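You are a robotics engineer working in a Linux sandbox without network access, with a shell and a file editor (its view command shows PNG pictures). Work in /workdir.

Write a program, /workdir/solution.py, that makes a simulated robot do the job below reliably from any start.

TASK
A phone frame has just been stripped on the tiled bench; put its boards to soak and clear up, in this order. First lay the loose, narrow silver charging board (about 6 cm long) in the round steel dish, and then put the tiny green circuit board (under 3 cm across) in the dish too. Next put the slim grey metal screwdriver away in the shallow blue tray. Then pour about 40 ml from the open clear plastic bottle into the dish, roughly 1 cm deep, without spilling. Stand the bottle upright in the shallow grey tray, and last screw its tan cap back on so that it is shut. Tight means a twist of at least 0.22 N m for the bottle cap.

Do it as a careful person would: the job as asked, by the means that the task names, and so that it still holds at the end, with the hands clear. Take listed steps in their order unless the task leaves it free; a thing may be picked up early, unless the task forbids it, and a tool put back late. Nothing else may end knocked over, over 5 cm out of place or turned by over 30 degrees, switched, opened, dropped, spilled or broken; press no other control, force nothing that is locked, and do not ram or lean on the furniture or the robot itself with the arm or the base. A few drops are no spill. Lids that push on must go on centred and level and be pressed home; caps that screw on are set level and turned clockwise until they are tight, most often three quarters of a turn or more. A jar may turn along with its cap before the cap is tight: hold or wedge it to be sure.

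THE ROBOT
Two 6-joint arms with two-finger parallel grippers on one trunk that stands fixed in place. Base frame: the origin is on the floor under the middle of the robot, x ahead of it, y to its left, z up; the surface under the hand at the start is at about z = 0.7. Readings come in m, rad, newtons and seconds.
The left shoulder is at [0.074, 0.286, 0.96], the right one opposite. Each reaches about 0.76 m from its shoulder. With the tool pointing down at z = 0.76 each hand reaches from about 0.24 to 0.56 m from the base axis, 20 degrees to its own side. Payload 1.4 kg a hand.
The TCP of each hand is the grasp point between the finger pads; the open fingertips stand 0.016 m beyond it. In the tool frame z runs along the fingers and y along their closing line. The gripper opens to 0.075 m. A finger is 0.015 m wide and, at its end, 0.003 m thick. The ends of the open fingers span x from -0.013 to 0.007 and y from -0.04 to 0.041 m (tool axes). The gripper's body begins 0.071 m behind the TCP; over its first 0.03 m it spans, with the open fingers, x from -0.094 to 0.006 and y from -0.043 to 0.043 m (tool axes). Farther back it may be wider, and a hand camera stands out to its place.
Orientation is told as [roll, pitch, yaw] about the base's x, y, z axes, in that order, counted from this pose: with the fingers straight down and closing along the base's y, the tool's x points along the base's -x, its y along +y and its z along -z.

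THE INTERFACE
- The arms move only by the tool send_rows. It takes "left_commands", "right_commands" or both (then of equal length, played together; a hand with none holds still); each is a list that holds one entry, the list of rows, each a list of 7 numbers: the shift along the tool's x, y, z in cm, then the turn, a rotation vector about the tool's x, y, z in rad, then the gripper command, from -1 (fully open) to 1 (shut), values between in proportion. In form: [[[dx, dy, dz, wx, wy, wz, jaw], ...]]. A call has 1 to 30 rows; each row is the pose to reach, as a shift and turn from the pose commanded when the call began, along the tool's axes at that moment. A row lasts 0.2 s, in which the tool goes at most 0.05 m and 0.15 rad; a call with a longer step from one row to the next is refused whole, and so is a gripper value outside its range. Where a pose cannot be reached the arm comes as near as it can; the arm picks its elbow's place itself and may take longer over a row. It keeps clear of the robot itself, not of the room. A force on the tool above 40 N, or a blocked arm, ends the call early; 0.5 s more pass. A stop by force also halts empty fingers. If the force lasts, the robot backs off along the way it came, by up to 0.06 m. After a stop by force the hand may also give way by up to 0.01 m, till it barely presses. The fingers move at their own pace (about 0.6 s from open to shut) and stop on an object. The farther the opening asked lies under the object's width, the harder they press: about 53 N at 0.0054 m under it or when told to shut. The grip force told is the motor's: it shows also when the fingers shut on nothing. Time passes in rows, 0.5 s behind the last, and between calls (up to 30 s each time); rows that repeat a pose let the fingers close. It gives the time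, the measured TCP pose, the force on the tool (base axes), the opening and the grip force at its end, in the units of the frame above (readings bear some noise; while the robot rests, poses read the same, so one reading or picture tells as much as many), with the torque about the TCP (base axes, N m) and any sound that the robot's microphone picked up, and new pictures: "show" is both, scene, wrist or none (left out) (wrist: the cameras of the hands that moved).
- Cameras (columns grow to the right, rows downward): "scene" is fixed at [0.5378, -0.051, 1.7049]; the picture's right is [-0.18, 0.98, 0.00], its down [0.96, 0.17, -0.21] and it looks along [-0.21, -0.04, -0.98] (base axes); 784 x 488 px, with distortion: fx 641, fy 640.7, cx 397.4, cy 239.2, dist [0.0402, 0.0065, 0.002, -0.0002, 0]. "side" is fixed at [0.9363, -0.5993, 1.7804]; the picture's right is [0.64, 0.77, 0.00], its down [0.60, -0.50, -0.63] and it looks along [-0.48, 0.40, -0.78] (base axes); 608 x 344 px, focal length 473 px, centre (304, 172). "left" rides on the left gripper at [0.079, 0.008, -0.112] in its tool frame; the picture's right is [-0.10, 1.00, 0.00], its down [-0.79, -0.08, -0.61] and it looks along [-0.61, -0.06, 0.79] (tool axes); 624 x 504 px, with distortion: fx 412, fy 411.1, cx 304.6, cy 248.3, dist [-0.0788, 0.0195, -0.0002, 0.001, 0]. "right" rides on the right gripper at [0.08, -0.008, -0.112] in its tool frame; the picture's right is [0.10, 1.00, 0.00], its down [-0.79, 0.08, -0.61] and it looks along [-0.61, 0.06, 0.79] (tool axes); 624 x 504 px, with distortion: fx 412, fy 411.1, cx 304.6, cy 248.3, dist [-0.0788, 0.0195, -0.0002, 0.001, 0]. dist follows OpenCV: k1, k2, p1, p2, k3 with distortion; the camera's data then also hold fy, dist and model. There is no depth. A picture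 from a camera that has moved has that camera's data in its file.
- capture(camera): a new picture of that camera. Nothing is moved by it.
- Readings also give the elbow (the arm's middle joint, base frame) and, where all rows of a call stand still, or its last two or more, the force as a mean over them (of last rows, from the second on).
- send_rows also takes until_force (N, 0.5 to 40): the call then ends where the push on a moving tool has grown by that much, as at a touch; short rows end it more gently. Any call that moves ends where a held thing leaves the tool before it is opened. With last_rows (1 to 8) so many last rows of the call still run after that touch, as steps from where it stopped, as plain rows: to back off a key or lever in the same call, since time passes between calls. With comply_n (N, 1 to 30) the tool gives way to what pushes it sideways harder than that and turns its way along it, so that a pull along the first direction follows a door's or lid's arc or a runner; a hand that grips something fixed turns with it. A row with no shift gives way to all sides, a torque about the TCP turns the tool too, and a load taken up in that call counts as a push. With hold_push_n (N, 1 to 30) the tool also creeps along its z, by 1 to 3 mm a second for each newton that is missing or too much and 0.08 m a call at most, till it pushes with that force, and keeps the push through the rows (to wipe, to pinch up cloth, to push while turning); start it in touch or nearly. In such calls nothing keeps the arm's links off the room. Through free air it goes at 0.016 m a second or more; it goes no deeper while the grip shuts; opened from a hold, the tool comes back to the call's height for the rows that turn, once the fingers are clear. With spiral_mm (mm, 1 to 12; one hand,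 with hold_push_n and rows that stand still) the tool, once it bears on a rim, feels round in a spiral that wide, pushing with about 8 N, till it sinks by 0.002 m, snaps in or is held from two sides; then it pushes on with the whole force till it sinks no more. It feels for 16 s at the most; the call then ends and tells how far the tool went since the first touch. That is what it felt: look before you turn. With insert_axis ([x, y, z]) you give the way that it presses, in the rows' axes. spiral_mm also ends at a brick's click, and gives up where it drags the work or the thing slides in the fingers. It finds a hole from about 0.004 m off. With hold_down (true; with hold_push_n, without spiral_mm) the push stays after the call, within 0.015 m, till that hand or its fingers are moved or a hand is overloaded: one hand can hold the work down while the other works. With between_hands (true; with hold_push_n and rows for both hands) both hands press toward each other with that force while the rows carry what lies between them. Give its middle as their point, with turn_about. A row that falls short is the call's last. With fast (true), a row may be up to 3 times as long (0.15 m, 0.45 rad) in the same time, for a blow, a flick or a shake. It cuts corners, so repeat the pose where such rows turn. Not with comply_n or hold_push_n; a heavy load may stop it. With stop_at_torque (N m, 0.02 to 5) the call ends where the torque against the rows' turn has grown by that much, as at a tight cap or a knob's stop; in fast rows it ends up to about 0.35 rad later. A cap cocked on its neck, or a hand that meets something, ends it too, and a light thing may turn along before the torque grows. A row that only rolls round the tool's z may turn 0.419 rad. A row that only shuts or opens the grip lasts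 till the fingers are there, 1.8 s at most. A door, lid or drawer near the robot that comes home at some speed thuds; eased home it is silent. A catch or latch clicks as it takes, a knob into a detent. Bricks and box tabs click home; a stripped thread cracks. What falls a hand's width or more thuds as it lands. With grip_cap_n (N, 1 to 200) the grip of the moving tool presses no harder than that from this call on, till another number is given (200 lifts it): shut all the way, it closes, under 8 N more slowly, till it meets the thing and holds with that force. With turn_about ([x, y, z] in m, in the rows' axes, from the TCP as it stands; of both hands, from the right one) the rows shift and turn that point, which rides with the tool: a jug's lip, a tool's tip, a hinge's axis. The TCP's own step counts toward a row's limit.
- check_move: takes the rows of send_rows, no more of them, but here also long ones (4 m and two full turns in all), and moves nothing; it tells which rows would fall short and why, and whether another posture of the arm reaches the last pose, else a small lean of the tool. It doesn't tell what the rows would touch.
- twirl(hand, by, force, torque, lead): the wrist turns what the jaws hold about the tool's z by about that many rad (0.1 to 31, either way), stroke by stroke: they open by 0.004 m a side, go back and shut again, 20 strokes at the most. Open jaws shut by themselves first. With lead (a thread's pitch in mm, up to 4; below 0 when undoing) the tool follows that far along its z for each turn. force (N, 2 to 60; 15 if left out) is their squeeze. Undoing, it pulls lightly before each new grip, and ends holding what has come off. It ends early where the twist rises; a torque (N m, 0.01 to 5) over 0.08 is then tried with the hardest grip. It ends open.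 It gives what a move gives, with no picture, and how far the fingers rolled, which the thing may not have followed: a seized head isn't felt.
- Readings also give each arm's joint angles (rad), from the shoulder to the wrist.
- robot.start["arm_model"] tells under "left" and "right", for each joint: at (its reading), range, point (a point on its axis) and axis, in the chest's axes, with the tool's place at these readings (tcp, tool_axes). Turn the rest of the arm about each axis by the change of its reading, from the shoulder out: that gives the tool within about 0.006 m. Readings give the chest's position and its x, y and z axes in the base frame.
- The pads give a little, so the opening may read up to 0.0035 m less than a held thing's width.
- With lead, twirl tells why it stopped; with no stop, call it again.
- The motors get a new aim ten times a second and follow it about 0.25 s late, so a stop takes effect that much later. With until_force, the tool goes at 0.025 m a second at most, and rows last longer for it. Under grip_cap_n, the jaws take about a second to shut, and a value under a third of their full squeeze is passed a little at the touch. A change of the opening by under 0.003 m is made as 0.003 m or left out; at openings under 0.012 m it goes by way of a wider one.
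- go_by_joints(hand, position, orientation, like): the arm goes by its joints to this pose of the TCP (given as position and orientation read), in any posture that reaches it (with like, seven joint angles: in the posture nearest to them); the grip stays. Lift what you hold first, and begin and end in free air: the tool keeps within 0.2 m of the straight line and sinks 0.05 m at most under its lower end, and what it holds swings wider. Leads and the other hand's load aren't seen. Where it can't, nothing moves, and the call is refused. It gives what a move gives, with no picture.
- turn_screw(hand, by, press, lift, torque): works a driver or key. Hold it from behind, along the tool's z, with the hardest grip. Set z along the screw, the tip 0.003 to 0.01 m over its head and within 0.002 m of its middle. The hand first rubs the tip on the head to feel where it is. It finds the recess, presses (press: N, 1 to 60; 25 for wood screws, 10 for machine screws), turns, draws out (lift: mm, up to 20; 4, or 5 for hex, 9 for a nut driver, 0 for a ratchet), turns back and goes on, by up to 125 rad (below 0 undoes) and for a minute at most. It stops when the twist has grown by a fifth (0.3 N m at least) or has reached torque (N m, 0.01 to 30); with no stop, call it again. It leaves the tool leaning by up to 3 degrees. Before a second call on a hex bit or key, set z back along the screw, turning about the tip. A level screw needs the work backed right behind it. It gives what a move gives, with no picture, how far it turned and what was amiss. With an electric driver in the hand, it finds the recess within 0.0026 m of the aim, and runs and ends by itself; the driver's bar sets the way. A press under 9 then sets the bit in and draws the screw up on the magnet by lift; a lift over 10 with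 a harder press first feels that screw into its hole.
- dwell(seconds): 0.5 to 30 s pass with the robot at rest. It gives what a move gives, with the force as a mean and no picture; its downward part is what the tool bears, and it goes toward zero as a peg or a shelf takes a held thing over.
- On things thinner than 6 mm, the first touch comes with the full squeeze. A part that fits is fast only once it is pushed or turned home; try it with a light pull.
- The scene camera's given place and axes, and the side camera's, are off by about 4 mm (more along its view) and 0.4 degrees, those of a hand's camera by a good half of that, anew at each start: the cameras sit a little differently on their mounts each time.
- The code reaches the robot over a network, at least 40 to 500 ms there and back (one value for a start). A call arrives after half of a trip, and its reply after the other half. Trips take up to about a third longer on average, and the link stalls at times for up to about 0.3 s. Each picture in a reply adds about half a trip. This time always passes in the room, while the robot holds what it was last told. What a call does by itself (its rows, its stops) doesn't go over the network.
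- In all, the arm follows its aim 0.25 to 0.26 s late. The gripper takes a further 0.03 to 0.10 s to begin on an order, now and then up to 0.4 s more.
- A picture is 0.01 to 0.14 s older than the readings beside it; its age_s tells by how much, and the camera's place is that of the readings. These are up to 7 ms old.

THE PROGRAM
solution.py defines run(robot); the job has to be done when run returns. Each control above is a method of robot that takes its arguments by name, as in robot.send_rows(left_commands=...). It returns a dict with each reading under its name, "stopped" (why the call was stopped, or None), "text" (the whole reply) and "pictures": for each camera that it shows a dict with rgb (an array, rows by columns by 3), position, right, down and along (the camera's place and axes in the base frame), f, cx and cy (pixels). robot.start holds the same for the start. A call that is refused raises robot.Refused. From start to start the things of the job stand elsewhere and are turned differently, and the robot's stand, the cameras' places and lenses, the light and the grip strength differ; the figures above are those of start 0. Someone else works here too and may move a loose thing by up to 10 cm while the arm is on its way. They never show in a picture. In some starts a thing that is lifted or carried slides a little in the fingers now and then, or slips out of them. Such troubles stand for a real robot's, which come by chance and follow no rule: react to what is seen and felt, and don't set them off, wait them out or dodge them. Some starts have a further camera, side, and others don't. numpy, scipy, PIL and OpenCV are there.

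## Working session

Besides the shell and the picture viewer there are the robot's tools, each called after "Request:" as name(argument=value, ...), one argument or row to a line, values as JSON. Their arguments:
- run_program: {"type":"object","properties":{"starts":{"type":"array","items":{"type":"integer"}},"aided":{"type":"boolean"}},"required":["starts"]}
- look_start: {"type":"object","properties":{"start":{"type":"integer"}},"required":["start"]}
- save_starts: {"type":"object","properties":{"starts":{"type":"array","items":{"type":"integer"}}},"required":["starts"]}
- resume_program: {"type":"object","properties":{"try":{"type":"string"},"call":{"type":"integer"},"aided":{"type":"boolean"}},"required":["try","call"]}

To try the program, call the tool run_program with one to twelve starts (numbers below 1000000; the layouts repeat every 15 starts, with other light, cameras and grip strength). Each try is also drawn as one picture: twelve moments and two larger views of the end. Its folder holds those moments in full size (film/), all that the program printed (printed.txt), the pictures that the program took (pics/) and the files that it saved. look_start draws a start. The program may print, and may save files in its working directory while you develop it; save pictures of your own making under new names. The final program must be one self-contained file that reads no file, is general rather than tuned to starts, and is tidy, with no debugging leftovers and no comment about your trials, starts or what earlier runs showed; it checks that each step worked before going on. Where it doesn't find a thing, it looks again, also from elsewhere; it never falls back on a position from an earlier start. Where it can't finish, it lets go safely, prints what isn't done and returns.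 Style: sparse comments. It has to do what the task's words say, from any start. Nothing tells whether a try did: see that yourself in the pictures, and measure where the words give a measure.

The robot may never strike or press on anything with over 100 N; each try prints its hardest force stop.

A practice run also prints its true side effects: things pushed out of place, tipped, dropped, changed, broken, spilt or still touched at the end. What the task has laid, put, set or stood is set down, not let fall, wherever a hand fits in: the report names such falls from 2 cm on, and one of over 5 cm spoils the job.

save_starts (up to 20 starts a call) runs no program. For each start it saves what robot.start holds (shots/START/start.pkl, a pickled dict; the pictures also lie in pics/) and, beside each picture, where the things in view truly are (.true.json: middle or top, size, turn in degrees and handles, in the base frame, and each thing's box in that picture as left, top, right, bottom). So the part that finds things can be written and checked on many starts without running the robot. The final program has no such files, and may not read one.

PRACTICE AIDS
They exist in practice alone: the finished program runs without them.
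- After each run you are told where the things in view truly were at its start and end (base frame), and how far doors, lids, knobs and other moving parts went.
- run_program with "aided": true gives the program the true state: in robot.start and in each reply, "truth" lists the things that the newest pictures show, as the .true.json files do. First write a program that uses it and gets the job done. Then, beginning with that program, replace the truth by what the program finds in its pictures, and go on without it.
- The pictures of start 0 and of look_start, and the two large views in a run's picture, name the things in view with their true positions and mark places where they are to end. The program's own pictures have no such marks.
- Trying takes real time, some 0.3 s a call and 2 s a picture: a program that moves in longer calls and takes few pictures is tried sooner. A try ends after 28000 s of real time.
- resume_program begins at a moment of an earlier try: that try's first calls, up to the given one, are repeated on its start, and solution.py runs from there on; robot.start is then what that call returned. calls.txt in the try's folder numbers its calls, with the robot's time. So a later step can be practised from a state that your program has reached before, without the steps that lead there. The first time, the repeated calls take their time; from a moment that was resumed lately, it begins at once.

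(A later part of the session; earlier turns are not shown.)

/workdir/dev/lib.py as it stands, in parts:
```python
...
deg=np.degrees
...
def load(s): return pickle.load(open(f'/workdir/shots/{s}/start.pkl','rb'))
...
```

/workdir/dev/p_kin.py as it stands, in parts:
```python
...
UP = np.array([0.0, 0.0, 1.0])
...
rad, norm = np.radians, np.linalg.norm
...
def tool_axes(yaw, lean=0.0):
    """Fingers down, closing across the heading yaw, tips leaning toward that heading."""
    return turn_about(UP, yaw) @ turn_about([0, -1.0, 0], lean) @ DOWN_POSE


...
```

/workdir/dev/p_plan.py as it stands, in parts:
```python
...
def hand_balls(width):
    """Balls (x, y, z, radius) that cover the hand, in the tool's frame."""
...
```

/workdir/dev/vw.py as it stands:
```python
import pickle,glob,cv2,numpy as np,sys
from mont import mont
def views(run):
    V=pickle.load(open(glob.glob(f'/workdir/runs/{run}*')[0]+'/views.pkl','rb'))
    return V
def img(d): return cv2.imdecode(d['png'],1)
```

```bash
cd /workdir/dev; cat p_view.py p_world.py p_eyes.py
```

```text
def rounded(length, width, radius):
    arcs = np.linspace(0, np.pi / 2, 9) + np.arange(4)[:, None] * np.pi / 2
    corners = np.array([[1, 1], [-1, 1], [-1, -1], [1, -1]]) * [length / 2 - radius, width / 2 - radius]
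    return (corners[:, None] + radius * heading(arcs)[..., :2]).reshape(-1, 2)


def disc(radius):
    return rounded(2 * radius, 2 * radius, radius)


def along(line, count):
    """Evenly spaced points of a polyline, and its directions there."""
    way = np.r_[0, np.cumsum(norm(np.diff(line, axis=0), axis=1) + 1e-9)]
    at = (np.arange(count) + 0.5) / count * way[-1]
    before, points, after = (np.column_stack([np.interp(at + d, way, c) for c in line.T]) for d in (-3e-4, 0, 3e-4))
    return points, (after - before) / norm(after - before, axis=1)[:, None]


class Shape:
    """An outline, the height at which it shows, and the turn after which it looks the same."""

    def __init__(self, outline, height, period, taper=None, tall=0.0, wall=0.0):
        self.outline, self.height, self.period = np.array(outline, float), height, rad(period)
        self.taper, self.wall, self.top = taper, wall, max(height, tall)
        self.levels = np.array([0.1, 0.4, 0.7]) * tall if tall else [height]
        self.radius = norm(self.outline, axis=1).max()
        self.step = 0.003 if self.radius > 0.06 else 0.002 if tall else 0.0015
        self.half = int((self.radius + 0.016) / self.step)
        closed = np.c_[self.outline, np.zeros(len(self.outline))][np.r_[:len(self.outline), 0]]
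        self.points, self.tangents = along(closed, int(np.clip(self.radius * 1600, 48, 100)))
        self.normals = np.cross(self.tangents, UP)

    @functools.cache
    def stamps(self, yaw):
        """Kernels that average over the outline's directions, its inside and its surroundings."""
        M, size = turn_about(UP, yaw)[:2].T, (2 * self.half + 1,) * 2
        rim, body = np.zeros(size, complex), np.zeros(size, np.uint8)
        points, normals, weights = self.points, self.normals, np.ones(len(self.points)) / len(self.points)
        length, width = self.outline.max(0)
        if length > 3 * width:
            # A slim thing's sides end with it, unlike a joint between tiles.
            x, y = grid(np.outer([-1, 1], length + np.linspace(0.004, 0.014, 8)), [-width, width])
            points, normals = np.r_[points, np.c_[x, y, 0 * x]], np.r_[normals, heading(0 * x + np.pi / 2)]
            weights = np.r_[weights, 0 * x - 0.7 / len(x)]
        np.add.at(rim, tuple(np.int32(np.round(points @ M / self.step + self.half)).T), (normals @ M @ [1, 1j]) ** 2 * weights)
        cv2.fillPoly(body, [np.int32((self.outline @ M[:2] / self.step + self.half)[:, ::-1] * 16)], 1, shift=4)
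        depth = (cv2.distanceTransform(body, cv2.DIST_L2, 5) - cv2.distanceTransform(1 - body, cv2.DIST_L2, 5)) * self.step
        inside, around = depth > min(0.004, depth.max() / 3), (depth < -0.005) & (depth > -0.014)
        return [np.float32(kernel) for kernel in (rim.real, rim.imag, inside / inside.sum(), around / around.sum())]


CHIP = [(12.6, -12.3), (14.2, 5.9), (10.8, 11.5), (-8.2, 12.3), (-13.4, 4.3), (-14.2, -1.3), (-8.4, -1.5), (-7.4, -7.7), (0.6, -11.3)]
DRIVER = [(-49.5, -4.2), (17, -4.2), (21.5, -2.8), (30.5, -2.2), (30.5, -0.8), (49.5, -0.8)]
BOTTLE = np.array([(35.1, 0, 50), (35.1, 0, 103), (28, 0, 118), (12.2, 0, 133), (12.2, 0, 156)]) / 1000
SHAPES = {
    "blue tray": Shape(rounded(0.1889, 0.1291, 0.012), 0.0234, 180, taper=0.0043, wall=0.007),
    "grey tray": Shape(rounded(0.1883, 0.1285, 0.012), 0.0234, 180, taper=0.0043, wall=0.007),
    "phone": Shape(rounded(0.1494, 0.0717, 0.0096), 0.0044, 180, taper=0),
    "dish": Shape(disc(0.0433), 0.0318, 0, wall=0.007),
    "can": Shape(disc(0.027), 0.02, 0, tall=0.14),
    "bottle": Shape(disc(0.0355), 0.02, 0, tall=0.156),
    "chip": Shape(np.array(CHIP) / 1000, 0.001, 360),
    "cap": Shape(disc(0.016), 0.022, 0, taper=0),
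    "charger": Shape(rounded(0.062, 0.016, 0.003), 0.002, 180),
    "screwdriver": Shape(np.array(DRIVER + [(x, -y) for x, y in DRIVER[::-1]]) / 1000, 0.004, 360),
}
#LOOKS
LOOKS = {
    "blue tray": (-2.6, dict(edge=1.5), dict(blue=4.5),
                  dict(blue=-1)),
    "grey tray": (-3.7, dict(edge=2.5, hard=2.6), dict(grey=3.9, dark=2.3, busy=-2.4),
                  dict(grey=-3.4)),
    "phone": (-3.6, dict(hard=4.7), dict(tan=-1.8, sharp=2.5),
              dict(grey=-5.5, tan=1.5, bright=-5.8)),
    "dish": (-4.2, dict(edge=1.7, hard=6.1), dict(tan=-3.3, dark=4.7, sharp=0.2),
             dict()),
    "can": (-7.0, dict(edge=3.9, hard=2.8), dict(grey=1.6, tan=1.4, red=2.8, sharp=4.2),
            dict(green=-2.3, busy=1.3, sharp=1.9)),
    "bottle": (-1.8, dict(edge=3.1, hard=3), dict(tan=-2.9, dark=-2.8, busy=3),
               dict(grey=-3.5, dark=-3.5, sharp=-1.2)),
    "cap": (-3.7, dict(edge=5.1, hard=3.4), dict(busy=-2.9),
            dict()),
    "chip": (-4.3, dict(edge=2, hard=2), dict(grey=1.3, tan=-2.3, green=4, sharp=1.3),
             dict()),
    "charger": (-3.9, dict(hard=2.5), dict(grey=1.8, tan=-3.1, dark=-5.7, busy=4.5),
                dict(grey=-9.7, dark=-4.8)),
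    "screwdriver": (-3.9, dict(hard=5.7), dict(grey=0.9, tan=-1.8),
                    dict(grey=-7.4, tan=-3.8, dark=-10.7, busy=5.8)),
}
#END


def ramp(value, low, high):
    return np.clip((value - low) / (high - low), 0, 1)


class View:
    """A picture as log brightness, blueness and greenness, with the pose of its camera."""

    MIX = np.array([[0.33, 0.34, 0.33], [-1, 0, 1], [-0.5, 1, -0.5]], np.float32)

    def __init__(self, picture):
        light = np.log(cv2.GaussianBlur(picture["rgb"].astype(np.float32), (0, 0), 0.7) + 10)
        self.image = light @ self.MIX.T
        self.free = np.ones(light.shape[:2], np.uint8)
        self.focus = np.array([picture["f"], picture.get("fy", picture["f"])])
        self.centre = np.array([picture["cx"], picture["cy"]])
        self.dist = np.array(picture.get("dist", np.zeros(5)))
        self.t = np.array(picture["position"], float)
        self.R = nearest_rotation(np.column_stack([picture["right"], picture["down"], picture["along"]]))
        self.given, self.arm, self.matches = (self.t, self.R), None, []
        self.noise, self.spread = np.zeros(6), np.repeat([0.005, rad(0.45)], 3)
        cv2.rectangle(self.free, (0, 0), self.free.shape[::-1], 0, 7)
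        self.place()

    def tint(self):
        """The bench's blueness and greenness in this picture."""
        pixels = self.project(np.moveaxis(np.mgrid[0.25:0.7:0.005, -0.45:0.45:0.005, BENCH:BENCH + 0.1], 0, -1)[:, :, 0])
        colours = self.sample(pixels)[self.shows(pixels)]
        colours = colours[colours[:, 1] <= np.percentile(colours[:, 1], 60)] if len(colours) else np.zeros((1, 3))
        return np.median(colours, 0) * np.float32([0, 1, 1])

    def place(self):
        self.t, self.R = self.given[0] + self.noise[:3], turn(self.noise[3:]) @ self.given[1]

    def project(self, points):
        c = (points - self.t) @ self.R
        x, y = np.moveaxis(np.clip(c[..., :2] / np.maximum(c[..., 2:], 1e-3), -1.3, 1.3), -1, 0)
        k1, k2, p1, p2, k3 = self.dist
        r = x * x + y * y
        scale = 1 + r * (k1 + r * (k2 + r * k3))
        bent = [x * scale + 2 * p1 * x * y + p2 * (r + 2 * x * x), y * scale + 2 * p2 * x * y + p1 * (r + 2 * y * y)]
        return np.stack(bent, -1) * self.focus + self.centre

    def shows(self, pixels):
        return map_coordinates(self.free, [pixels[..., 1], pixels[..., 0]], order=0) > 0

    def sample(self, pixels, image=None):
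        u = pixels.astype(np.float32)
        image = self.image if image is None else image
        return cv2.remap(image, u[..., 0], u[..., 1], cv2.INTER_LINEAR, borderMode=cv2.BORDER_REPLICATE)

    def cover(self, mask, points, margin, value=0):
        hull = cv2.convexHull(np.int32(np.round(self.project(points))))
        cv2.fillConvexPoly(mask, hull, value)
        return cv2.polylines(mask, [hull], True, 0, 2 * margin + 1)

    def slopes(self, points, shift):
        return (self.project(points + shift * 1e-4) - self.project(points)) / 1e-4

    def match(self, points, tangents, reach, polarity=None):
        """Which of the points have an edge within reach pixels, that edge's pixel, and its normal."""
        pixels, way = self.project(points), self.slopes(points, tangents)
        way /= norm(way, axis=1)[:, None] + 1e-9
        normals, steps = way[:, ::-1] * [1, -1], np.arange(-reach - 0.75, reach + 0.8, 0.25)
        lines = pixels[:, None] + steps[:, None] * normals[:, None]
        profile = sum(self.sample(lines + side * way[:, None]) for side in (-1.5, 0, 1.5)) / 3
        change = profile[:, 6:] - profile[:, :-6]
        strength = norm(change, axis=2) if polarity is None else change @ polarity
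        peak = np.pad((strength[:, 1:-1] >= strength[:, 2:]) & (strength[:, 1:-1] >= strength[:, :-2]), [(0, 0), (1, 1)])
        strength = strength * peak
        best = (strength * np.exp(-0.5 * (steps[3:-3] / reach) ** 2)).argmax(1)
        rows = np.arange(len(points))
        good = (strength[rows, best] > 0.03) & self.shows(pixels) & self.shows(lines[rows, best + 3])
        return good, lines[rows, best + 3][good], normals[good]

    def misfit(self, points, pixels, normals):
        """Distances to matched edges in pixels, and their change for a shift of the points."""
        gain = np.stack([(self.slopes(points, axis) * normals).sum(1) for axis in np.eye(3)], 1)
        return ((self.project(points) - pixels) * normals).sum(1), gain

    def without(self, things):
        """The usable pixels, less these things; a tray's floor stays."""
        free = self.free.copy()
        for thing in things:
            shape = thing.shape
            rims = [thing.carry(shape.points + UP * z) for z in (0, shape.top)]
            if ((np.vstack(rims) - self.t) @ self.R[:, 2]).min() < 0.01:
                continue
            clear = np.ones_like(free)
            self.cover(clear, np.vstack(rims), 3)
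            if "tray" in thing.name:
                inner = [thing.carry(shape.points - shape.normals * 0.008 + UP * z) for z in (0, shape.top)]
                clear |= np.bitwise_and(*[self.cover(np.zeros_like(free), rim, 1, 1) for rim in inner])
            free &= clear
        return free

    def cues(self, low, high, z, step, free):
        """Cue maps of the level plane at height z, rows along x and columns along y."""
        x, y = np.meshgrid(*(np.arange(a, b, step) for a, b in zip(low, high)), indexing="ij")
        pixels = self.project(np.dstack([x, y, np.full(x.shape, z)]))
        seen = self.sample(pixels, free) > 0
        if seen.sum() < 200:
            return None
        zoom = np.median(norm(np.diff(pixels, axis=1), axis=2)[seen[:, 1:]])
        plan = self.sample(pixels, cv2.GaussianBlur(self.image, (0, 0), max(zoom * 0.4, 0.1)))
        light, blue, green = np.moveaxis(plan - self.tint, 2, 0)
        slope = (cv2.Sobel(plan, -1, 0, 1) + 1j * cv2.Sobel(plan, -1, 1, 0)) / 8
        edge = slope[..., 0] ** 2 + 0.5 * slope[..., 1] ** 2 + slope[..., 2] ** 2
        grain = 9 * np.median(abs(edge[seen]))
        faint, sharp = (edge / (abs(edge) + max(min(grain, 0.03 ** 2), least ** 2)) for least in (0.014, 0.05))
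        level = np.uint8(np.clip(np.where(seen, light, np.median(light[seen])) * 45, 0, 255))
        light = light - cv2.medianBlur(level, int(0.025 / step) * 2 + 1) / 45
        maps = dict(blue=ramp(blue, 0.6, 1.0), grey=ramp(blue, 0.05, 0.2) - ramp(blue, 0.6, 1.0), tan=ramp(-blue, 0, 0.12),
                    green=ramp(green, 0.03, 0.14) * ramp(-blue, -0.6, -0.4), red=ramp(-green, 0.2, 0.4),
                    dark=ramp(-light, 0.08, 0.5), bright=ramp(light, 0.05, 0.3), busy=abs(faint), sharp=abs(sharp),
                    hidden=0 * light, edge=faint, hard=sharp)
        return {name: np.where(seen, m, name == "hidden") for name, m in maps.items()}, np.dstack([x, y])

    def scores(self, name, low, high, free):
        """For each place in the box, how well the thing fits there, and its pose."""
        shape, (bias, rim, inside, around) = SHAPES[name], LOOKS[name]
        pad, layers = shape.half * shape.step, 0
        for z in shape.levels:
            found = self.cues(np.subtract(low, pad), np.add(high, pad), BENCH + z, shape.step, free)
            if found is None:
                return np.array([-9.0]), np.zeros((1, 3))
            maps, places = found
            edge, *areas = (sum(weight * maps[cue] for cue, weight in cues.items()) + 0 * maps["busy"] for cues in (rim, inside, around))
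            layers += np.float32([edge.real, edge.imag, *areas]) / len(shape.levels)
        best, yaws = np.full(places.shape[:2], -99.0), np.zeros(places.shape[:2])
        for yaw in np.linspace(0, shape.period, int(shape.period * shape.radius / shape.step / 2.6) + 1, endpoint=False):
            score = sum(cv2.filter2D(layer, -1, kernel) for layer, kernel in zip(layers, shape.stamps(yaw)))
            yaws[score > best], best = yaw, np.maximum(score, best)
        core = np.s_[shape.half:-shape.half, shape.half:-shape.half]
        return best[core].ravel() + bias, np.dstack([places, yaws])[core].reshape(-1, 3)


FINGER_EDGE = np.array([[-32.5, -0.5, -25], [-5.9, -0.5, 12.5], [6.5, -0.5, 12.5], [6.5, 2, 12.5], [6.5, 6.6, -13.6], [6.5, 19.9, -45]]) / 1000
FINGER_BULK = np.vstack([FINGER_EDGE, [[-0.056, 0, -0.058], [0.0065, 0.024, -0.058]]])


def finger(points, side, width):
    return (points + [0, width / 2, 0]) * [1, side, 1]


class HandView(View):
    """A picture from a hand's camera, placed by the arm's calibration."""

    def __init__(self, picture, arm):
        self.q, self.play, self.width = arm.q, arm.play, arm.width
        super().__init__(picture)
        self.arm, self.spread = arm, np.repeat([0.0004, rad(0.06)], 3)
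        self.place()
        for side in (-1, 1):
            self.cover(self.free, self.tcp + finger(FINGER_BULK, side, self.width) @ self.axes.T, 6)
        self.free[int(0.73 * len(self.free)):] = 0

    def place(self):
        arm = self.arm
        if arm:
            p, R, A, P = arm.forward(self.q + arm.error(self.q, self.play))
            holder = R @ turn(arm.twist)
            eye, self.axes = holder @ arm.eye, turn(self.noise[3:]) @ holder
            self.t, self.R = p + eye + arm.shift + self.noise[:3], self.axes @ arm.lens
            self.tcp = self.t - self.axes @ arm.eye
            joints, zero = np.vstack([np.cross(A, p + eye - P).T, A.T]), np.zeros((3, 6))
            self.moves = np.hstack([joints - np.vstack([arm.home, zero]), joints * arm.load(self.q),
                                    np.vstack([np.cross(R.T, eye).T, R]), np.eye(6, 3)])


def prism(points, half, corner=0.0, wall=0.0):
    """Signed distance to a centred upright box with rounded corners, hollow if it has a wall."""
    corner = min(corner, *half[:2])
    x, y, z = np.moveaxis(abs(points) - half + [corner, corner, 0], -1, 0)
    side = np.hypot(np.maximum(x, 0), np.maximum(y, 0)) + np.minimum(np.maximum(x, y), 0) - corner
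    side = abs(side + wall / 2) - wall / 2 if wall else side
    return np.hypot(np.maximum(side, 0), np.maximum(z, 0)) + np.minimum(np.maximum(side, z), 0)


def flanks(profile, eye):
    """The outline of an upright body of revolution as seen from eye, and its tangents."""
    r, _, z = gaussian_filter1d(along(profile, 800)[0], 5, axis=0, mode="nearest").T
    slope = np.gradient(r) / np.gradient(z)
    cos = (r - (z - eye[2]) * slope) / np.hypot(*eye[:2])
    r, z, slope, cos = np.array([r, z, slope, cos])[:, np.logical_and.accumulate(abs(cos) < 0.95)]
    points, tangents = [], []
    for side in (-1, 1):
        out = heading(bearing(eye) + side * np.arccos(cos))
        line = out * r[:, None] + UP * z[:, None]
        even = KDTree(line).query(along(line, 70)[0])[1]
        points.append(line[even])
        tangents.append(np.cross(out - UP * slope[:, None], line - eye)[even])
    return np.vstack(points), np.vstack(tangents)


class Thing:
    def __init__(self, name, pose, floor=BENCH):
        self.name, self.shape, self.pose, self.floor = name, SHAPES[name], np.array(pose, float), floor

    @property
    def foot(self):
        return np.r_[self.pose[:2], self.floor]

    def distance(self, points):
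        shape = self.shape
        local = (points - self.foot) @ turn_about(UP, self.pose[2])
        return prism(local, [*shape.outline.max(0), shape.top], 0.01 if shape.period else shape.radius, shape.wall)

    def carry(self, points):
        return points @ turn_about(UP, self.pose[2]).T + self.foot

    def edge(self, eye):
        """The outline seen from eye, in the thing's own frame, and its tangents in the room."""
        shape, M = self.shape, turn_about(UP, self.pose[2])
        if self.name == "bottle":
            points, tangents = flanks(BOTTLE, eye - self.foot)
            return points @ M, tangents
        points = shape.points + UP * shape.height
        if shape.taper is not None:
            wall = shape.normals - UP * shape.taper / shape.height
            faces = (((eye - self.foot) @ M - points) * wall).sum(1) > 0
            points = points - np.outer(faces, UP * shape.height) - faces[:, None] * shape.normals * shape.taper
        return points, shape.tangents @ M.T


def match_things(view, things, reach):
    view.matches = []
    for thing in things:
        points, tangents = thing.edge(view.t)
        good, pixels, normals = view.match(thing.carry(points), tangents, reach)
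        if good.sum() >= 12:
            view.matches.append((thing, points[good], pixels, normals))


def refine(views, thing, reaches, rise=1e-5):
    """Slide the thing, and lift it by about rise, till its outline lies on edges; tells how many points do."""
    moved, pull = np.zeros(4), np.array([0.02, 0.02, rise, 0.3]) ** -2.0
    for reach in np.repeat(reaches, 2):
        rows = [np.zeros((0, 5))]
        for view in views:
            match_things(view, [thing], reach)
            for _, points, *seen in view.matches:
                miss, gain = view.misfit(thing.carry(points), *seen)
                rows.append(np.c_[miss, gain, np.cross(thing.carry(points) - thing.foot, gain)[:, 2]])
        miss, J = np.vstack(rows)[:, 0], np.vstack(rows)[:, 1:]
        weight = 0.25 / ((reach / 5) ** 2 + miss ** 2)
        step = np.linalg.solve(np.diag(pull) + J.T * weight @ J, -pull * moved - J.T @ (weight * miss))
        moved, thing.pose, thing.floor = moved + step, thing.pose + step[[0, 1, 3]], thing.floor + step[2]
    return (abs(miss) < 1).sum()


def agreement(view):
    """How many matched edge points of the view the model explains, and their share."""
    misses = [view.misfit(thing.carry(points), *seen)[0] for thing, points, *seen in view.matches]
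    close = abs(np.concatenate(misses + [[9]])) < 1
    return close.sum(), close.mean()


def fit_mount(arm, views):
    """Move the hand's camera till the fingers lie where its pictures, laid over each other, show them."""
    arm.eye, view = arm.told_eye, copy.copy(views[0])
    view.image, view.free = np.mean([each.image for each in views], 0), np.ones_like(view.free)
    edges = [along(finger(FINGER_EDGE, side, view.width)[::side], 50) for side in (-1, 1)]
    points, tangents = (np.vstack(part) @ view.axes.T for part in zip(*edges))
    for reach in (16, 16, 12, 8, 5, 3, 3):
        view.place()
        good, pixels, normals = view.match(view.tcp + points, tangents, reach, np.array([1.0, 0, 0]))
        miss, gain = view.misfit(view.tcp + points[good], pixels, normals)
        weight = 1 / np.hypot(miss, reach / 2)
        arm.eye = arm.eye + np.linalg.lstsq(gain * weight[:, None], miss * weight, rcond=None)[0] @ view.axes
    for each in views:
        each.place()


def aim_roughly(view, things, span):
    """Turn the view's camera, by up to span, so that the things' outlines fall on edges."""
    edges = [thing.edge(view.t) for thing in things]
    points = np.vstack([thing.carry(edge[0]) for thing, edge in zip(things, edges)])
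    way = view.slopes(points, np.vstack([edge[1] for edge in edges])) @ [1, 1j]
    slope = cv2.Sobel(view.image, -1, 1, 0) + 1j * cv2.Sobel(view.image, -1, 0, 1)
    edge = (slope ** 2).sum(2)
    edge = edge / (abs(edge) + max(25 * np.median(abs(edge)), 0.03)) * view.free
    edge = cv2.GaussianBlur(np.float32(np.dstack([edge.real, edge.imag])), (0, 0), 2.5)
    edge[[0, -1]], edge[:, [0, -1]] = 0, 0
    facing, best = -np.conj(way / (abs(way) + 1e-9)) ** 2, (-np.inf, None)
    tilts = np.array(list(itertools.product(np.arange(-span, span, rad(0.35)), repeat=2)))
    for roll in np.arange(-span, span + 1e-3, rad(1)):
        rolled = view.t + (points - view.t) @ turn(view.R[:, 2] * roll)
        flow = [view.slopes(rolled, np.cross(rolled - view.t, axis)) for axis in view.R.T[:2]]
        found = view.sample(view.project(rolled) + np.tensordot(tilts, flow, 1), edge)
        fit = found[..., 0] @ facing.real - found[..., 1] @ facing.imag
        best = max(best, (fit.max(), tuple(view.R @ [*tilts[fit.argmax()], roll])))
    view.noise[3:] += best[1]
    view.place()


def adjust(views, things, arms=(), scale=0.5, rounds=3):
    """Fit the things' poses, the arms' faults and each view's own error to the matched edges."""
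    blocks = [(thing, thing.pose, thing.pose.copy(), np.array([0.02, 0.02, 0.3])) for thing in things]
    blocks += [(arm, arm.faults, arm.USUAL_FAULTS, arm.FAULT_SPREAD) for arm in arms] + [(view, view.noise, 0, view.spread) for view in views]
    ends = np.cumsum([len(block[1]) for block in blocks])
    columns = {id(block[0]): np.arange(end - len(block[1]), end) for block, end in zip(blocks, ends)}
    for _ in range(rounds):
        pull = np.concatenate([spread ** -2.0 for *_, spread in blocks])
        for view in views:
            pull[columns[id(view)]] /= 1 + np.mean((view.noise / view.spread) ** 2) / 4
        H, g = np.diag(pull), pull * np.concatenate([value - mean for _, value, mean, _ in blocks])
        for view in views:
            for thing, points, pixels, normals in view.matches:
                points = thing.carry(points)
                miss, gain = view.misfit(points, pixels, normals)
                camera = -np.hstack([gain, np.cross(points - view.t, gain)])
                parts = [(view, camera), (thing, np.c_[gain[:, :2], np.cross(points - thing.foot, gain)[:, 2]])]
                parts += [(view.arm, camera @ view.moves)] if view.arm else []
                at, J = (np.hstack(part) for part in zip(*[(columns[id(owner)], J) for owner, J in parts if id(owner) in columns]))
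                weight = 0.25 / (scale ** 2 + miss ** 2)
                H[np.ix_(at, at)] += J.T @ (J * weight[:, None])
                g[at] += J.T @ (weight * miss)
        step = np.linalg.solve(H, -g)
        for owner, value, *_ in blocks:
            value += step[columns[id(owner)]]
        for view in views:
            view.place()
    return H


LANDMARKS = ("blue tray", "grey tray", "phone", "dish")
AREA = np.array([[0.17, -0.48], [0.78, 0.56]])


class Eyes(Room):
    """Finds the things, and learns from them how the arms truly stand."""

    def __init__(self, robot):
        super().__init__(robot)
        self.scene = self.latest = self.before = None
        self.lifted, self.finished, self.mistakes = set(), set(), []

    def shoot(self, arm):
        return HandView(self.robot.capture(camera=arm.hand)["pictures"][arm.hand], arm)

    def overhead(self):
        view = View(self.robot.capture(camera="scene")["pictures"]["scene"])
        view.noise[:] = self.scene.noise if self.scene else 0
        view.place()
        return view

    def detect(self, view, name, near=None, span=0.03):
        """The thing at its best fit in the view, near a place or anywhere; None if nothing fits."""
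        low, high = AREA if near is None else near[:2] + np.array([[-span], [span]])
        larger = [self.things[other] for other in itertools.takewhile(name.__ne__, SHAPES) if other in self.things]
        scores, poses = view.scores(name, low, high, view.without(larger))
        for other, place in self.mistakes:
            scores[(other == name) & (view.arm is None) & (norm(poses[:, :2] - place, axis=1) < 0.02)] = -9
        return Thing(name, poses[scores.argmax()]) if scores.max() > -0.3 else None

    def survey(self):
        """Clear the overhead camera's sight and bring all things' places up to date."""
        self.park(self.arms)
        view = self.latest = self.overhead()
        for name in SHAPES:
            if name in self.finished or any(arm.hold and arm.hold.name == name for arm in self.arms):
                continue
            old = self.things.pop(name, None)
            new = old and self.detect(view, name, old.foot, 0.012) or self.detect(view, name)
            if new and name in LANDMARKS:
                refine([view], new, (4, 3, 2))
            if new:
                self.things[name] = old if old and norm(new.foot - old.foot) < 0.004 else new
        self.scene = self.scene or view

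    def find(self, name):
        if name not in self.things:
            raise Trouble(f"the {name} is not to be seen")

    def need(self, *names):
        self.survey()
        for name in names:
            self.find(name)

    def calibrate(self):
        """Picture the large things from very different postures and fit each arm's faults to them."""
        marks = [self.things[name] for name in LANDMARKS if name in self.things]
        if len(marks) < 2:
            raise Trouble("too few things are in sight to check the arms against")
        points, views = np.vstack([mark.carry(mark.shape.points) for mark in marks]), [self.scene]
        match_things(self.scene, marks, 2.5)
        for arm in self.arms:
            self.berth, own, first = 0.04, [], HandView(self.robot.start["pictures"][arm.hand], arm)
            self.park([self.other(arm)])
            for count in range(12):
                p, R, seen = self.lookouts(arm, points, 0.3 if len(own) < 3 else 0.18)
                q = arm.reach(p, R)[0]
                novelty = np.min([norm((q - view.q) * [1.5, 1.5, 1.5, 1, 1, 0.6], axis=1) for view in own] or [1], 0)
                k = (novelty * np.minimum(seen.sum(1), 110 if own else 400)).argmax()
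                self.go(arm, p[k], R[k])
                view = self.shoot(arm)
                fit_mount(arm, [view, first, *own])
                if self.register(view, marks, rad(3 if own else 8)):
                    own.append(view)
                    for slack in (10, 0.1):
                        view.spread = view.spread * slack
                        adjust(views + own, marks, self.arms, scale=1 if slack > 1 else 0.5)
                self.berth = 0.04 if len(own) < 3 else 0.02
                if len(own) == 8:
                    break
            if len(own) < 5:
                raise Trouble(f"the {arm.hand} hand's camera does not agree with the overhead one")
            views += own
            for _ in range(2):
                for view in views:
                    match_things(view, marks, 2.5)
                adjust(views, marks, self.arms)
        self.berth = 0.015

    @staticmethod
    def register(view, marks, span):
        aim_roughly(view, marks, span)
        spread, view.spread = view.spread, np.repeat([0.015, 0.06], 3)
        for reach in (12, 8, 5, 3):
            match_things(view, marks, reach)
            adjust([view], [], scale=reach / 5)
        view.spread, (count, share) = spread, agreement(view)
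        return count > 40 and share > 0.5

    def look(self, arm, name):
        """Find a thing again from close by, as the hand sees it."""
        view, old = self.shoot(arm), self.things.pop(name)
        new = self.detect(view, name, old.foot) or self.detect(view, name, old.foot, 0.13)
        if not new:
            self.mistakes.append((name, old.pose[:2]))
            raise Trouble(f"the {name} is not where it was seen")
        refine([view], new, (6, 4, 2.5))
        self.things[name] = new
        return new
```

```bash
cd /workdir/dev; cat t16.py lib.py; cat lay.py; ls; ls ../runs | tail -5
```

```text
from lib import *
for s in (map(int,sys.argv[1:]) if sys.argv[1:] else range(15)):
    J=room(s,Capper); t0=time.time(); J.parked=set(J.arms); o=''
    for n in ('charger','chip','screwdriver'): J.things.pop(n)
    try:
        a,p,R,h=J.choose_clasp(J.things['bottle']); o='%s lean %.0f h %.3f dyaw %.0f m %.2f'%(a.hand[0],deg(np.arccos(-R[2,2])),p[2],deg(bearing(R[:,2])-bearing(p-a.base)),a.reach(p,R)[1])
        a.q=J.route(a,a.solve(p-R[:,2]*.09,R))[-1]; J.parked.discard(a); a.q=a.solve(p+UP*.015-R[:,2]*.045,R); a.hold=h; J.things.pop('bottle')
        c,*way=J.choose_pour(a,h); o+=' pour c %.2f %s'%(c,deg(way).round())
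        J.claims={a:[a.solve(*J.tilted(h,t,*way)) for t in TILTS]}; w=J.other(a); p,R=J.choose_watch(w,a); e=p+R@w.eye-J.things['dish'].foot
        o+=' watch az %.0f d %.2f el %.0f m %.2f'%(deg(bearing(e)),norm(e),deg(np.arcsin((e[2]-.02)/norm(e-UP*.02))),w.reach(p,R)[1]); w.q=J.route(w,w.solve(p,R))[-1]; J.parked.discard(w)
        a.q=J.route(a,J.claims[a][0])[-1]; J.claims={}; w.q=J.route(w,w.solve(w.base+[.19,.1*np.sign(w.base[1]),1],tool_axes(0.)))[-1]; J.parked.add(w)
        c,p,R=J.choose_stand(a,h); f=p+R@h.foot; o+=' stand c %.2f dyaw %.0f off %s'%(c,deg(bearing(R[:,2])-bearing(p-a.base)),(f-J.things['grey tray'].foot)[:2].round(2)); J.route(a,a.solve(p+HOVER,R))
        a.hold=None; J.parked=set(J.arms); J.things['bottle']=Thing('bottle',f*[1,1,0],.702); b=J.best_grip(J.things['cap'],'bottle'); o+=' cap %.1f %s'%(b[0],b[1].hand[0] if b[1:] else '')
    except Trouble as e: o+=' '+str(e)
    print(s,o,'t %.1f'%(time.time()-t0),flush=True)
import sys,os,pickle,time
_src=''.join(open('/workdir/dev/'+f).read() for f in os.environ.get('PARTS','p_kin.py p_arm.py p_view.py p_world.py p_plan.py p_eyes.py p_job.py p_pour.py p_cap.py').split() if os.path.exists('/workdir/dev/'+f))
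exec(compile(_src,'all','exec'))
deg=np.degrees
np.set_printoptions(precision=4, suppress=True, linewidth=170)
from ds import data,RUNS
from mont import mont
from lay import layout
KEY={'blue tray':'blue','grey tray':'grey','screwdriver':'driver'}
def truths(tr):
    out={}
    for n in SHAPES:
        k=KEY.get(n,n)
        if k in tr: out[n]=tr[k]+[0,0,np.pi/2*(n=='charger')]
    return out
class Fake:
    def __init__(s,st): s.start=st
def load(s): return pickle.load(open(f'/workdir/shots/{s}/start.pkl','rb'))
def handview(a,o):
    a.q,a.play,a.state=o['q'],o['play'],o['state']
    return HandView(o['pictures'][a.hand],a)
def cached(s):
    C=pickle.load(open('/workdir/dev/calib.pkl','rb'))[s]; st,caps,tr=data(s); T=truths(tr); T.update(C['things']); arms={h:Arm(Fake(st),h) for h in HANDS}; V={}
    for h,a in arms.items(): a.faults[:]=C['faults'][h]; a.eye=C['eye'][h]
    for k,o in caps:
        if k in HANDS: v=handview(arms[k],o); v.noise[:]=C['noise'][k,o['tag']]; key=k[0]+o['tag']
        else:
            v=View(o['pictures'][k]); key=k+'2'*(k in V)
            if k=='scene': v.noise[:]=C['scene']
        v.place(); v.rgb=o['pictures'][k]['rgb']; V[key]=v
    return T,arms,V
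def patch(v,pose,z,half,step):
    a=np.arange(-half[0],half[0]+1e-9,step); b=np.arange(half[1],-half[1]-1e-9,-step); x,y=np.meshgrid(a,b)
    P=np.dstack([x,y,0*x])@turn_about(UP,pose[2]).T+[pose[0],pose[1],z]; u=v.project(P); return v.sample(u,v.rgb[...,::-1].copy()),v.shows(u)

def room(s,cls=None):
    st=load(s); tr=layout(s%15)
    if s%15: tr['blue']=np.r_[tr['cap'][:2]+[.18,.2],-np.pi/2]
    tr['phone']=np.r_[tr['cap'][:2]+[.26,-.04],-np.pi/2]; tr['can']=np.r_[tr['cap'][:2]+[.226,.414],0]
    J=(cls or Tidier)(Fake(st)); J.things={n:Thing(n,p) for n,p in truths(tr).items()}; J.berth=.015
    for a in J.arms: a.q=a.solve(a.base+[.19,.1*np.sign(a.base[1]),1],tool_axes(0.)); a.aim=a.q.copy()
    return J
import json,glob,numpy as np
def layout(s):
    th={}
    for k in (s,s+15):
      for f in glob.glob(f'/workdir/shots/{k}/pics/*.true.json'):
        for t in json.load(open(f))['things']: th[t['name']]=t
    N=dict(bottle='alcohol bottle',blue='blue board tray',grey='grey scrap tray',cap='bottle cap',charger='charging board',chip='small circuit board',driver='grey precision screwdriver',dish='steel alcohol dish')
    if 'blue board tray' not in th: th['blue board tray']=dict(centre=[.57,.14,.712],yaw=-90)
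    return {k:np.array([*th[n]['centre'][:2],np.radians(th[n]['yaw'])]) for k,n in N.items()}
A.txt
B.txt
b.sh
base.py
cal.pkl
calib.pkl
ds.py
e1.py
e10.py
e11.py
e12.py
e13.py
e14.py
e15.py
e16.py
e17.py
e2.py
e3.py
e4.py
e5.py
e6.py
e7.py
e8.py
e9.py
kin.py
lay.py
lib.py
lv.py
mk.sh
mont.py
old
p_arm.py
p_cap.py
p_eyes.py
p_job.py
p_kin.py
p_plan.py
p_pour.py
p_run.py
p_view.py
p_world.py
pr.sh
rp.py
t1.py
t10.py
t11.py
t12.py
t13.py
t14.py
t15.py
t16.py
t17.py
t18.py
t19.py
t2.py
t20.py
t21.py
t22.py
t23.py
t24.py
t25.py
t26.py
t27.py
t28.py
t29.py
t3.py
t30.py
t4.py
t5.py
t6.py
t7.py
t8.py
t9.py
train.py
trainA.pkl
trainB.pkl
views0.pkl
views0f.pkl
vw.py
wlooks.py
x1.py
x2.py
x3.py
x4.py
x5.py
x6.py
x7.py
x8.py
x9.py
xarm.py
xcom.py
xlib.py
xlog.py
xrun.py
y1.py
y2.py
y3.py
y4.py
y5.py
030_start2
031_start2
032_start1
033_start1
036_start211
```

```bash
cd /workdir/dev; cat > t31.py <<'E'
from lib import *
from scipy.spatial.distance import cdist
A=hand_balls(0.071); B=hand_balls(0.05)
rel=np.arange(-180,180,15)
print(' '*28,' '.join('%4d'%r for r in rel))
for lean in (65,70,75,80,85):
  for h in (0.07,0.08,0.09,0.1):
    for back in (0.004,):
        R=tool_axes(0.0,rad(lean)); p=UP*h-R[:,2]*back; a=p+A[:,:3]@R.T
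        low=(a[:,2]-A[:,3]).min()
        if low<0.008: continue
        g=[]
        for r in rel:
            M=tool_axes(rad(r)); b=UP*0.151+B[:,:3]@M.T
            g.append((cdist(a,b)-A[:,3:]-B[:,3]).min())
        print('lean %d h %.2f low %.3f     '%(lean,h,low),' '.join('%4.0f'%(x*1e3) for x in g))
E
OMP_NUM_THREADS=1 python t31.py
```

```text
                             -180 -165 -150 -135 -120 -105  -90  -75  -60  -45  -30  -15    0   15   30   45   60   75   90  105  120  135  150  165
lean 65 h 0.07 low 0.020        -7  -15  -21  -14  -20  -15  -12  -10   -8   -1    7   15   20   15    7   -1   -8  -10  -12  -15  -20  -14  -21  -15
lean 65 h 0.08 low 0.030       -15  -15  -17  -17  -16  -19  -15  -14   -9   -1    6   13   16   13    6   -1   -9  -14  -15  -19  -16  -17  -17  -15
lean 65 h 0.09 low 0.040       -16  -17  -19  -19  -18  -22  -17  -15  -11   -2    5   11   12   11    5   -2  -11  -15  -17  -22  -18  -19  -19  -17
lean 65 h 0.10 low 0.050       -12  -14  -18  -13  -15  -13  -11  -12   -8   -5   -0    7    4    7   -0   -5   -8  -12  -11  -13  -15  -13  -18  -14
lean 70 h 0.07 low 0.008        -1   -7  -13   -7  -13   -8   -2   -0    2    8   16   21   25   21   16    8    2   -0   -2   -8  -13   -7  -13   -7
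lean 70 h 0.08 low 0.018        -8  -13  -14  -12  -15   -9   -5   -4    1    8   16   17   19   17   16    8    1   -4   -5   -9  -15  -12  -14  -13
lean 70 h 0.09 low 0.028       -12  -18  -21  -17  -22  -13   -8   -6   -2    6   13   13   15   13   13    6   -2   -6   -8  -13  -22  -17  -21  -18
lean 70 h 0.10 low 0.038       -10  -15  -16  -14  -17  -11   -7   -5   -1    4   10   10   10   10   10    4   -1   -5   -7  -11  -17  -14  -16  -15
lean 75 h 0.09 low 0.017        -4  -11  -15  -13  -14   -4    1    3    8   15   15   15   18   15   15   15    8    3    1   -4  -14  -13  -15  -11
lean 75 h 0.10 low 0.027        -4  -12  -16  -14  -15   -5    1    3    8   13   12   12   12   12   12   13    8    3    1   -5  -15  -14  -16  -12
lean 80 h 0.10 low 0.015         4   -4   -9   -8   -7    3    9   12   15   15   13   13   14   13   13   15   15   12    9    3   -7   -8   -9   -4
```

```bash
cd /workdir/dev; cut -c1-200 ../runs/036*/notes.txt | grep -v "MISSING'\]" | tail -48 | head -36; cat lv.py rp.py; tail -60 ../runs/036*/calls.txt | head -5
```

```text
[60 140s] survey ['screwdriver err [-27.    4.5] -179.0']
[62 149s] look left chip err [-1.7  0.6] 1.0
[70 161s] picked chip w 0.0215 lean 0.0
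[72 164s] look left dish err [-1.8 -0.1] 
[80 178s] survey ['chip MISSING', 'screwdriver err [-27.    4.5] -179.0']
   changed mm2 1102
[81 178s] survey ['screwdriver err [-27.    4.5] -179.0']
[83 185s] look left screwdriver err [-0.3  2.1] -0.0
[85 187s] look left screwdriver err [-0.7  2.1] -1.0
[90 198s] picked screwdriver w 0.0074 lean -20.0
[92 204s] look left blue tray err [-0.3  2.3] -0.0
   changed mm2 1962
[104 227s] bottle err [-3.4  0.8]  dz 0.4
[107 230s] bottle err [-4.   0.1]  dz 0.1
[117 248s] look left dish err [-1.9 -0.9] 
[125 272s] depth 0.0 tilt 90.0
[130 287s] depth 0.0 tilt 92.0
[135 302s] depth 0.0 tilt 94.0
[140 318s] depth 0.0 tilt 96.0
[145 333s] depth 0.0 tilt 98.0
[150 348s] depth 0.0 tilt 100.3
[155 363s] depth 5.3 tilt 103.3
[160 379s] depth 8.5 tilt 106.2
[165 394s] depth 8.5 tilt 107.2
[170 409s] depth 9.0 tilt 108.2
[183 437s] bottle err [-2.4 -2.9]  dz 1.4
[183 437s] stood [('bottle', [0.369, -0.208, 0.78], 0, 155.0), ('grey tray', [0.374, -0.211, 0.712], 0, 143.0)]
[187 447s] look right cap err [-1.7  2.8] 
[195 460s] picked cap w 0.0318 lean 0.0
[197 465s] bottle err [-1.8  1.2]  dz 2.6
[201 471s] bottle err [-1.5  1. ]  dz 2.5
[201 471s] probe [0. 0.] missed []
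[208 479s] seated cap-bottle [1.0, -1.0, 78.0] yaw b 155.0 c-b 149.0 tilts 0 0 [ 0.2  0.  16. ]
[212 490s] twist -100 push 10 m 0.06 F [2.5 1.3 9.9] lag6 0.60 cap-bottle [0.0, 0.0, 71.0] yaw b 152.0 c-b 312.0 tilts 0 0
[219 504s] twist 85 push 26 m 0.03 F [-2.3  0.1 22.8] lag6 0.35 cap-bottle [1.0, 0.0, 70.0] yaw b 150.0 c-b 299.0 tilts 1 1
[221 506s] twist 70 push 26 m 0.06 F [-2.2  0.7 23. ] lag6 0.68 cap-bottle [0.0, 0.0, 70.0] yaw b 149.0 c-b 286.0 tilts 1 0
from lib import *
from vw import views,img
def mk(d):
    v=View(dict(d['pic'],rgb=img(d)[...,::-1])); v.given=(d['t'],d['R']); v.place(); v.free=cv2.imdecode(d['free'],0); v.rgb=img(d); v.tcp,v.axes,v.width=d['tcp'],d['axes'],d['width']; v.d=d; return v
def thing(d,n):
    p,f=d['things'][n]; return Thing(n,p,f)
from lv import *
import glob
class End(Exception): pass
class Replay:
    class Refused(Exception): pass
    def __init__(s,run):
        s.dir=d=glob.glob(f'/workdir/runs/{run}*')[0]; s.C=pickle.load(open(d+'/calls.pkl','rb')); s.V={v['n']:v for v in pickle.load(open(d+'/views.pkl','rb'))}
        s.start=pickle.load(open(d+'/start.pkl','rb')) if os.path.exists(d+'/start.pkl') else load(int(d.split('start')[1])); s.n=0; s.stop=10**9
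    def __getattr__(s,name):
        def f(**k):
            if s.n>=min(len(s.C),s.stop): raise End()
            n,kk,o=s.C[s.n]; s.n+=1
            assert n==name,(s.n,n,name)
            if n=='capture': v=s.V[s.n]; o=dict(o,pictures={kk['camera']:dict(v['pic'],rgb=img(v)[...,::-1].copy())})
            return o
        return f
    def view(s,J,n):
        d=s.V[n]; pic=dict(d['pic'],rgb=img(d)[...,::-1].copy())
        if d['tag']=='scene':
            v=View(pic); v.noise[:]=J.scene.noise if J.scene else 0; v.place()
        else:
            a=J.arms[d['tag']=='right']; a.q=None; a.play=0.; a.read(s.start)
            for nm,k,o in s.C[:n]:
                if nm=='send_rows' and a.hand+'_commands' in k: a.read(o)
            v=HandView(pic,a)
        v.rgb=img(d); v.d=d; return v
199 466.9 s capture
200 471.3 s send_rows
201 471.4 s capture
202 472.4 s send_rows
203 473.4 s send_rows
```

```bash
cd /workdir/dev; cat > t32.py <<'E'
from lib import *
import glob
d=glob.glob('/workdir/runs/%s*'%sys.argv[1])[0]; C=pickle.load(open(d+'/calls.pkl','rb'))
for i,(n,k,o) in list(enumerate(C,1))[int(sys.argv[2])-1:int(sys.argv[3])]:
    if n=='send_rows':
        h='left' if 'left_commands' in k else 'right'
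        print(i,h[0],len(k[h+'_commands'][0]),o[h+'_position'],'yaw %.0f'%deg(o[h+'_orientation'][2]),'F',o[h+'_contact_force'],'M',o[h+'_moment'][2],'w',o[h+'_grip_width'],o['stopped'] or '')
    else: print(i,n,[(t['name'][-6:],t['centre'],t['yaw']) for t in o.get('truth',[]) if 'bottle' in t['name']])
E
python t32.py 036 200 222
```

```text
200 r 19 [0.3659, -0.2028, 0.8841] yaw 116 F [2.9, 1.2, 0.0] M -0.03 w 0.0318 
201 capture [('bottle', [0.369, -0.208, 0.78], 155.0), ('le cap', [0.369, -0.207, 0.879], -56.0)]
202 r 2 [0.3658, -0.205, 0.8834] yaw 116 F [-2.9, -0.6, -0.2] M -0.02 w 0.0318 
203 r 2 [0.366, -0.2066, 0.883] yaw 116 F [-3.6, -0.7, -0.8] M -0.05 w 0.0318 
204 r 2 [0.3669, -0.2042, 0.8832] yaw 116 F [-2.5, -1.7, 0.8] M 0.03 w 0.0318 
205 r 2 [0.3663, -0.2048, 0.883] yaw 116 F [0.6, 0.3, 0.8] M 0.0 w 0.0318 
206 r 8 [0.3668, -0.204, 0.8704] yaw 116 F [-0.8, -0.8, 1.0] M 0.05 w 0.0318 
207 r 4 [0.3671, -0.2041, 0.8618] yaw 116 F [0.4, -0.9, 1.3] M 0.03 w 0.0318 
208 capture [('bottle', [0.369, -0.208, 0.78], 155.0), ('le cap', [0.37, -0.209, 0.858], -56.0)]
209 r 5 [0.3633, -0.2046, 0.8566] yaw 116 F [2.8, 0.4, 6.7] M 0.0 w 0.0318 
210 r 29 [0.3665, -0.2084, 0.8558] yaw -22 F [3.3, 2.1, 9.3] M 0.06 w 0.0318 
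211 r 13 [0.3661, -0.2095, 0.857] yaw -84 F [2.5, 1.3, 9.9] M 0.06 w 0.0318 
212 capture [('bottle', [0.366, -0.21, 0.78], 152.0), ('le cap', [0.366, -0.21, 0.851], 104.0)]
213 r 5 [0.3664, -0.2088, 0.8586] yaw -84 F [2.5, 0.4, -0.5] M 0.0 w 0.0318 
214 r 3 [0.3664, -0.2089, 0.8586] yaw -84 F [1.8, 1.4, -0.5] M 0.0 w 0.05 
215 r 29 [0.364, -0.2037, 0.8531] yaw 103 F [3.4, 1.5, -0.6] M -0.05 w 0.05 
216 r 3 [0.3631, -0.2037, 0.8535] yaw 116 F [2.4, 0.7, -1.6] M -0.05 w 0.05 
217 r 4 [0.3631, -0.2037, 0.8535] yaw 116 F [2.3, 0.0, -0.2] M 0.07 w 0.0318 
218 r 7 [0.3616, -0.2038, 0.8488] yaw 101 F [-2.3, 0.1, 22.8] M 0.03 w 0.0318 
219 capture [('bottle', [0.365, -0.209, 0.78], 150.0), ('le cap', [0.366, -0.209, 0.85], 89.0)]
220 r 7 [0.363, -0.2043, 0.8485] yaw 86 F [-2.2, 0.7, 23.0] M 0.06 w 0.0318 
221 capture [('bottle', [0.366, -0.21, 0.78], 149.0), ('le cap', [0.366, -0.21, 0.85], 75.0)]
222 r 7 [0.3634, -0.205, 0.8484] yaw 71 F [-2.4, -0.1, 24.2] M 0.06 w 0.0318 
```

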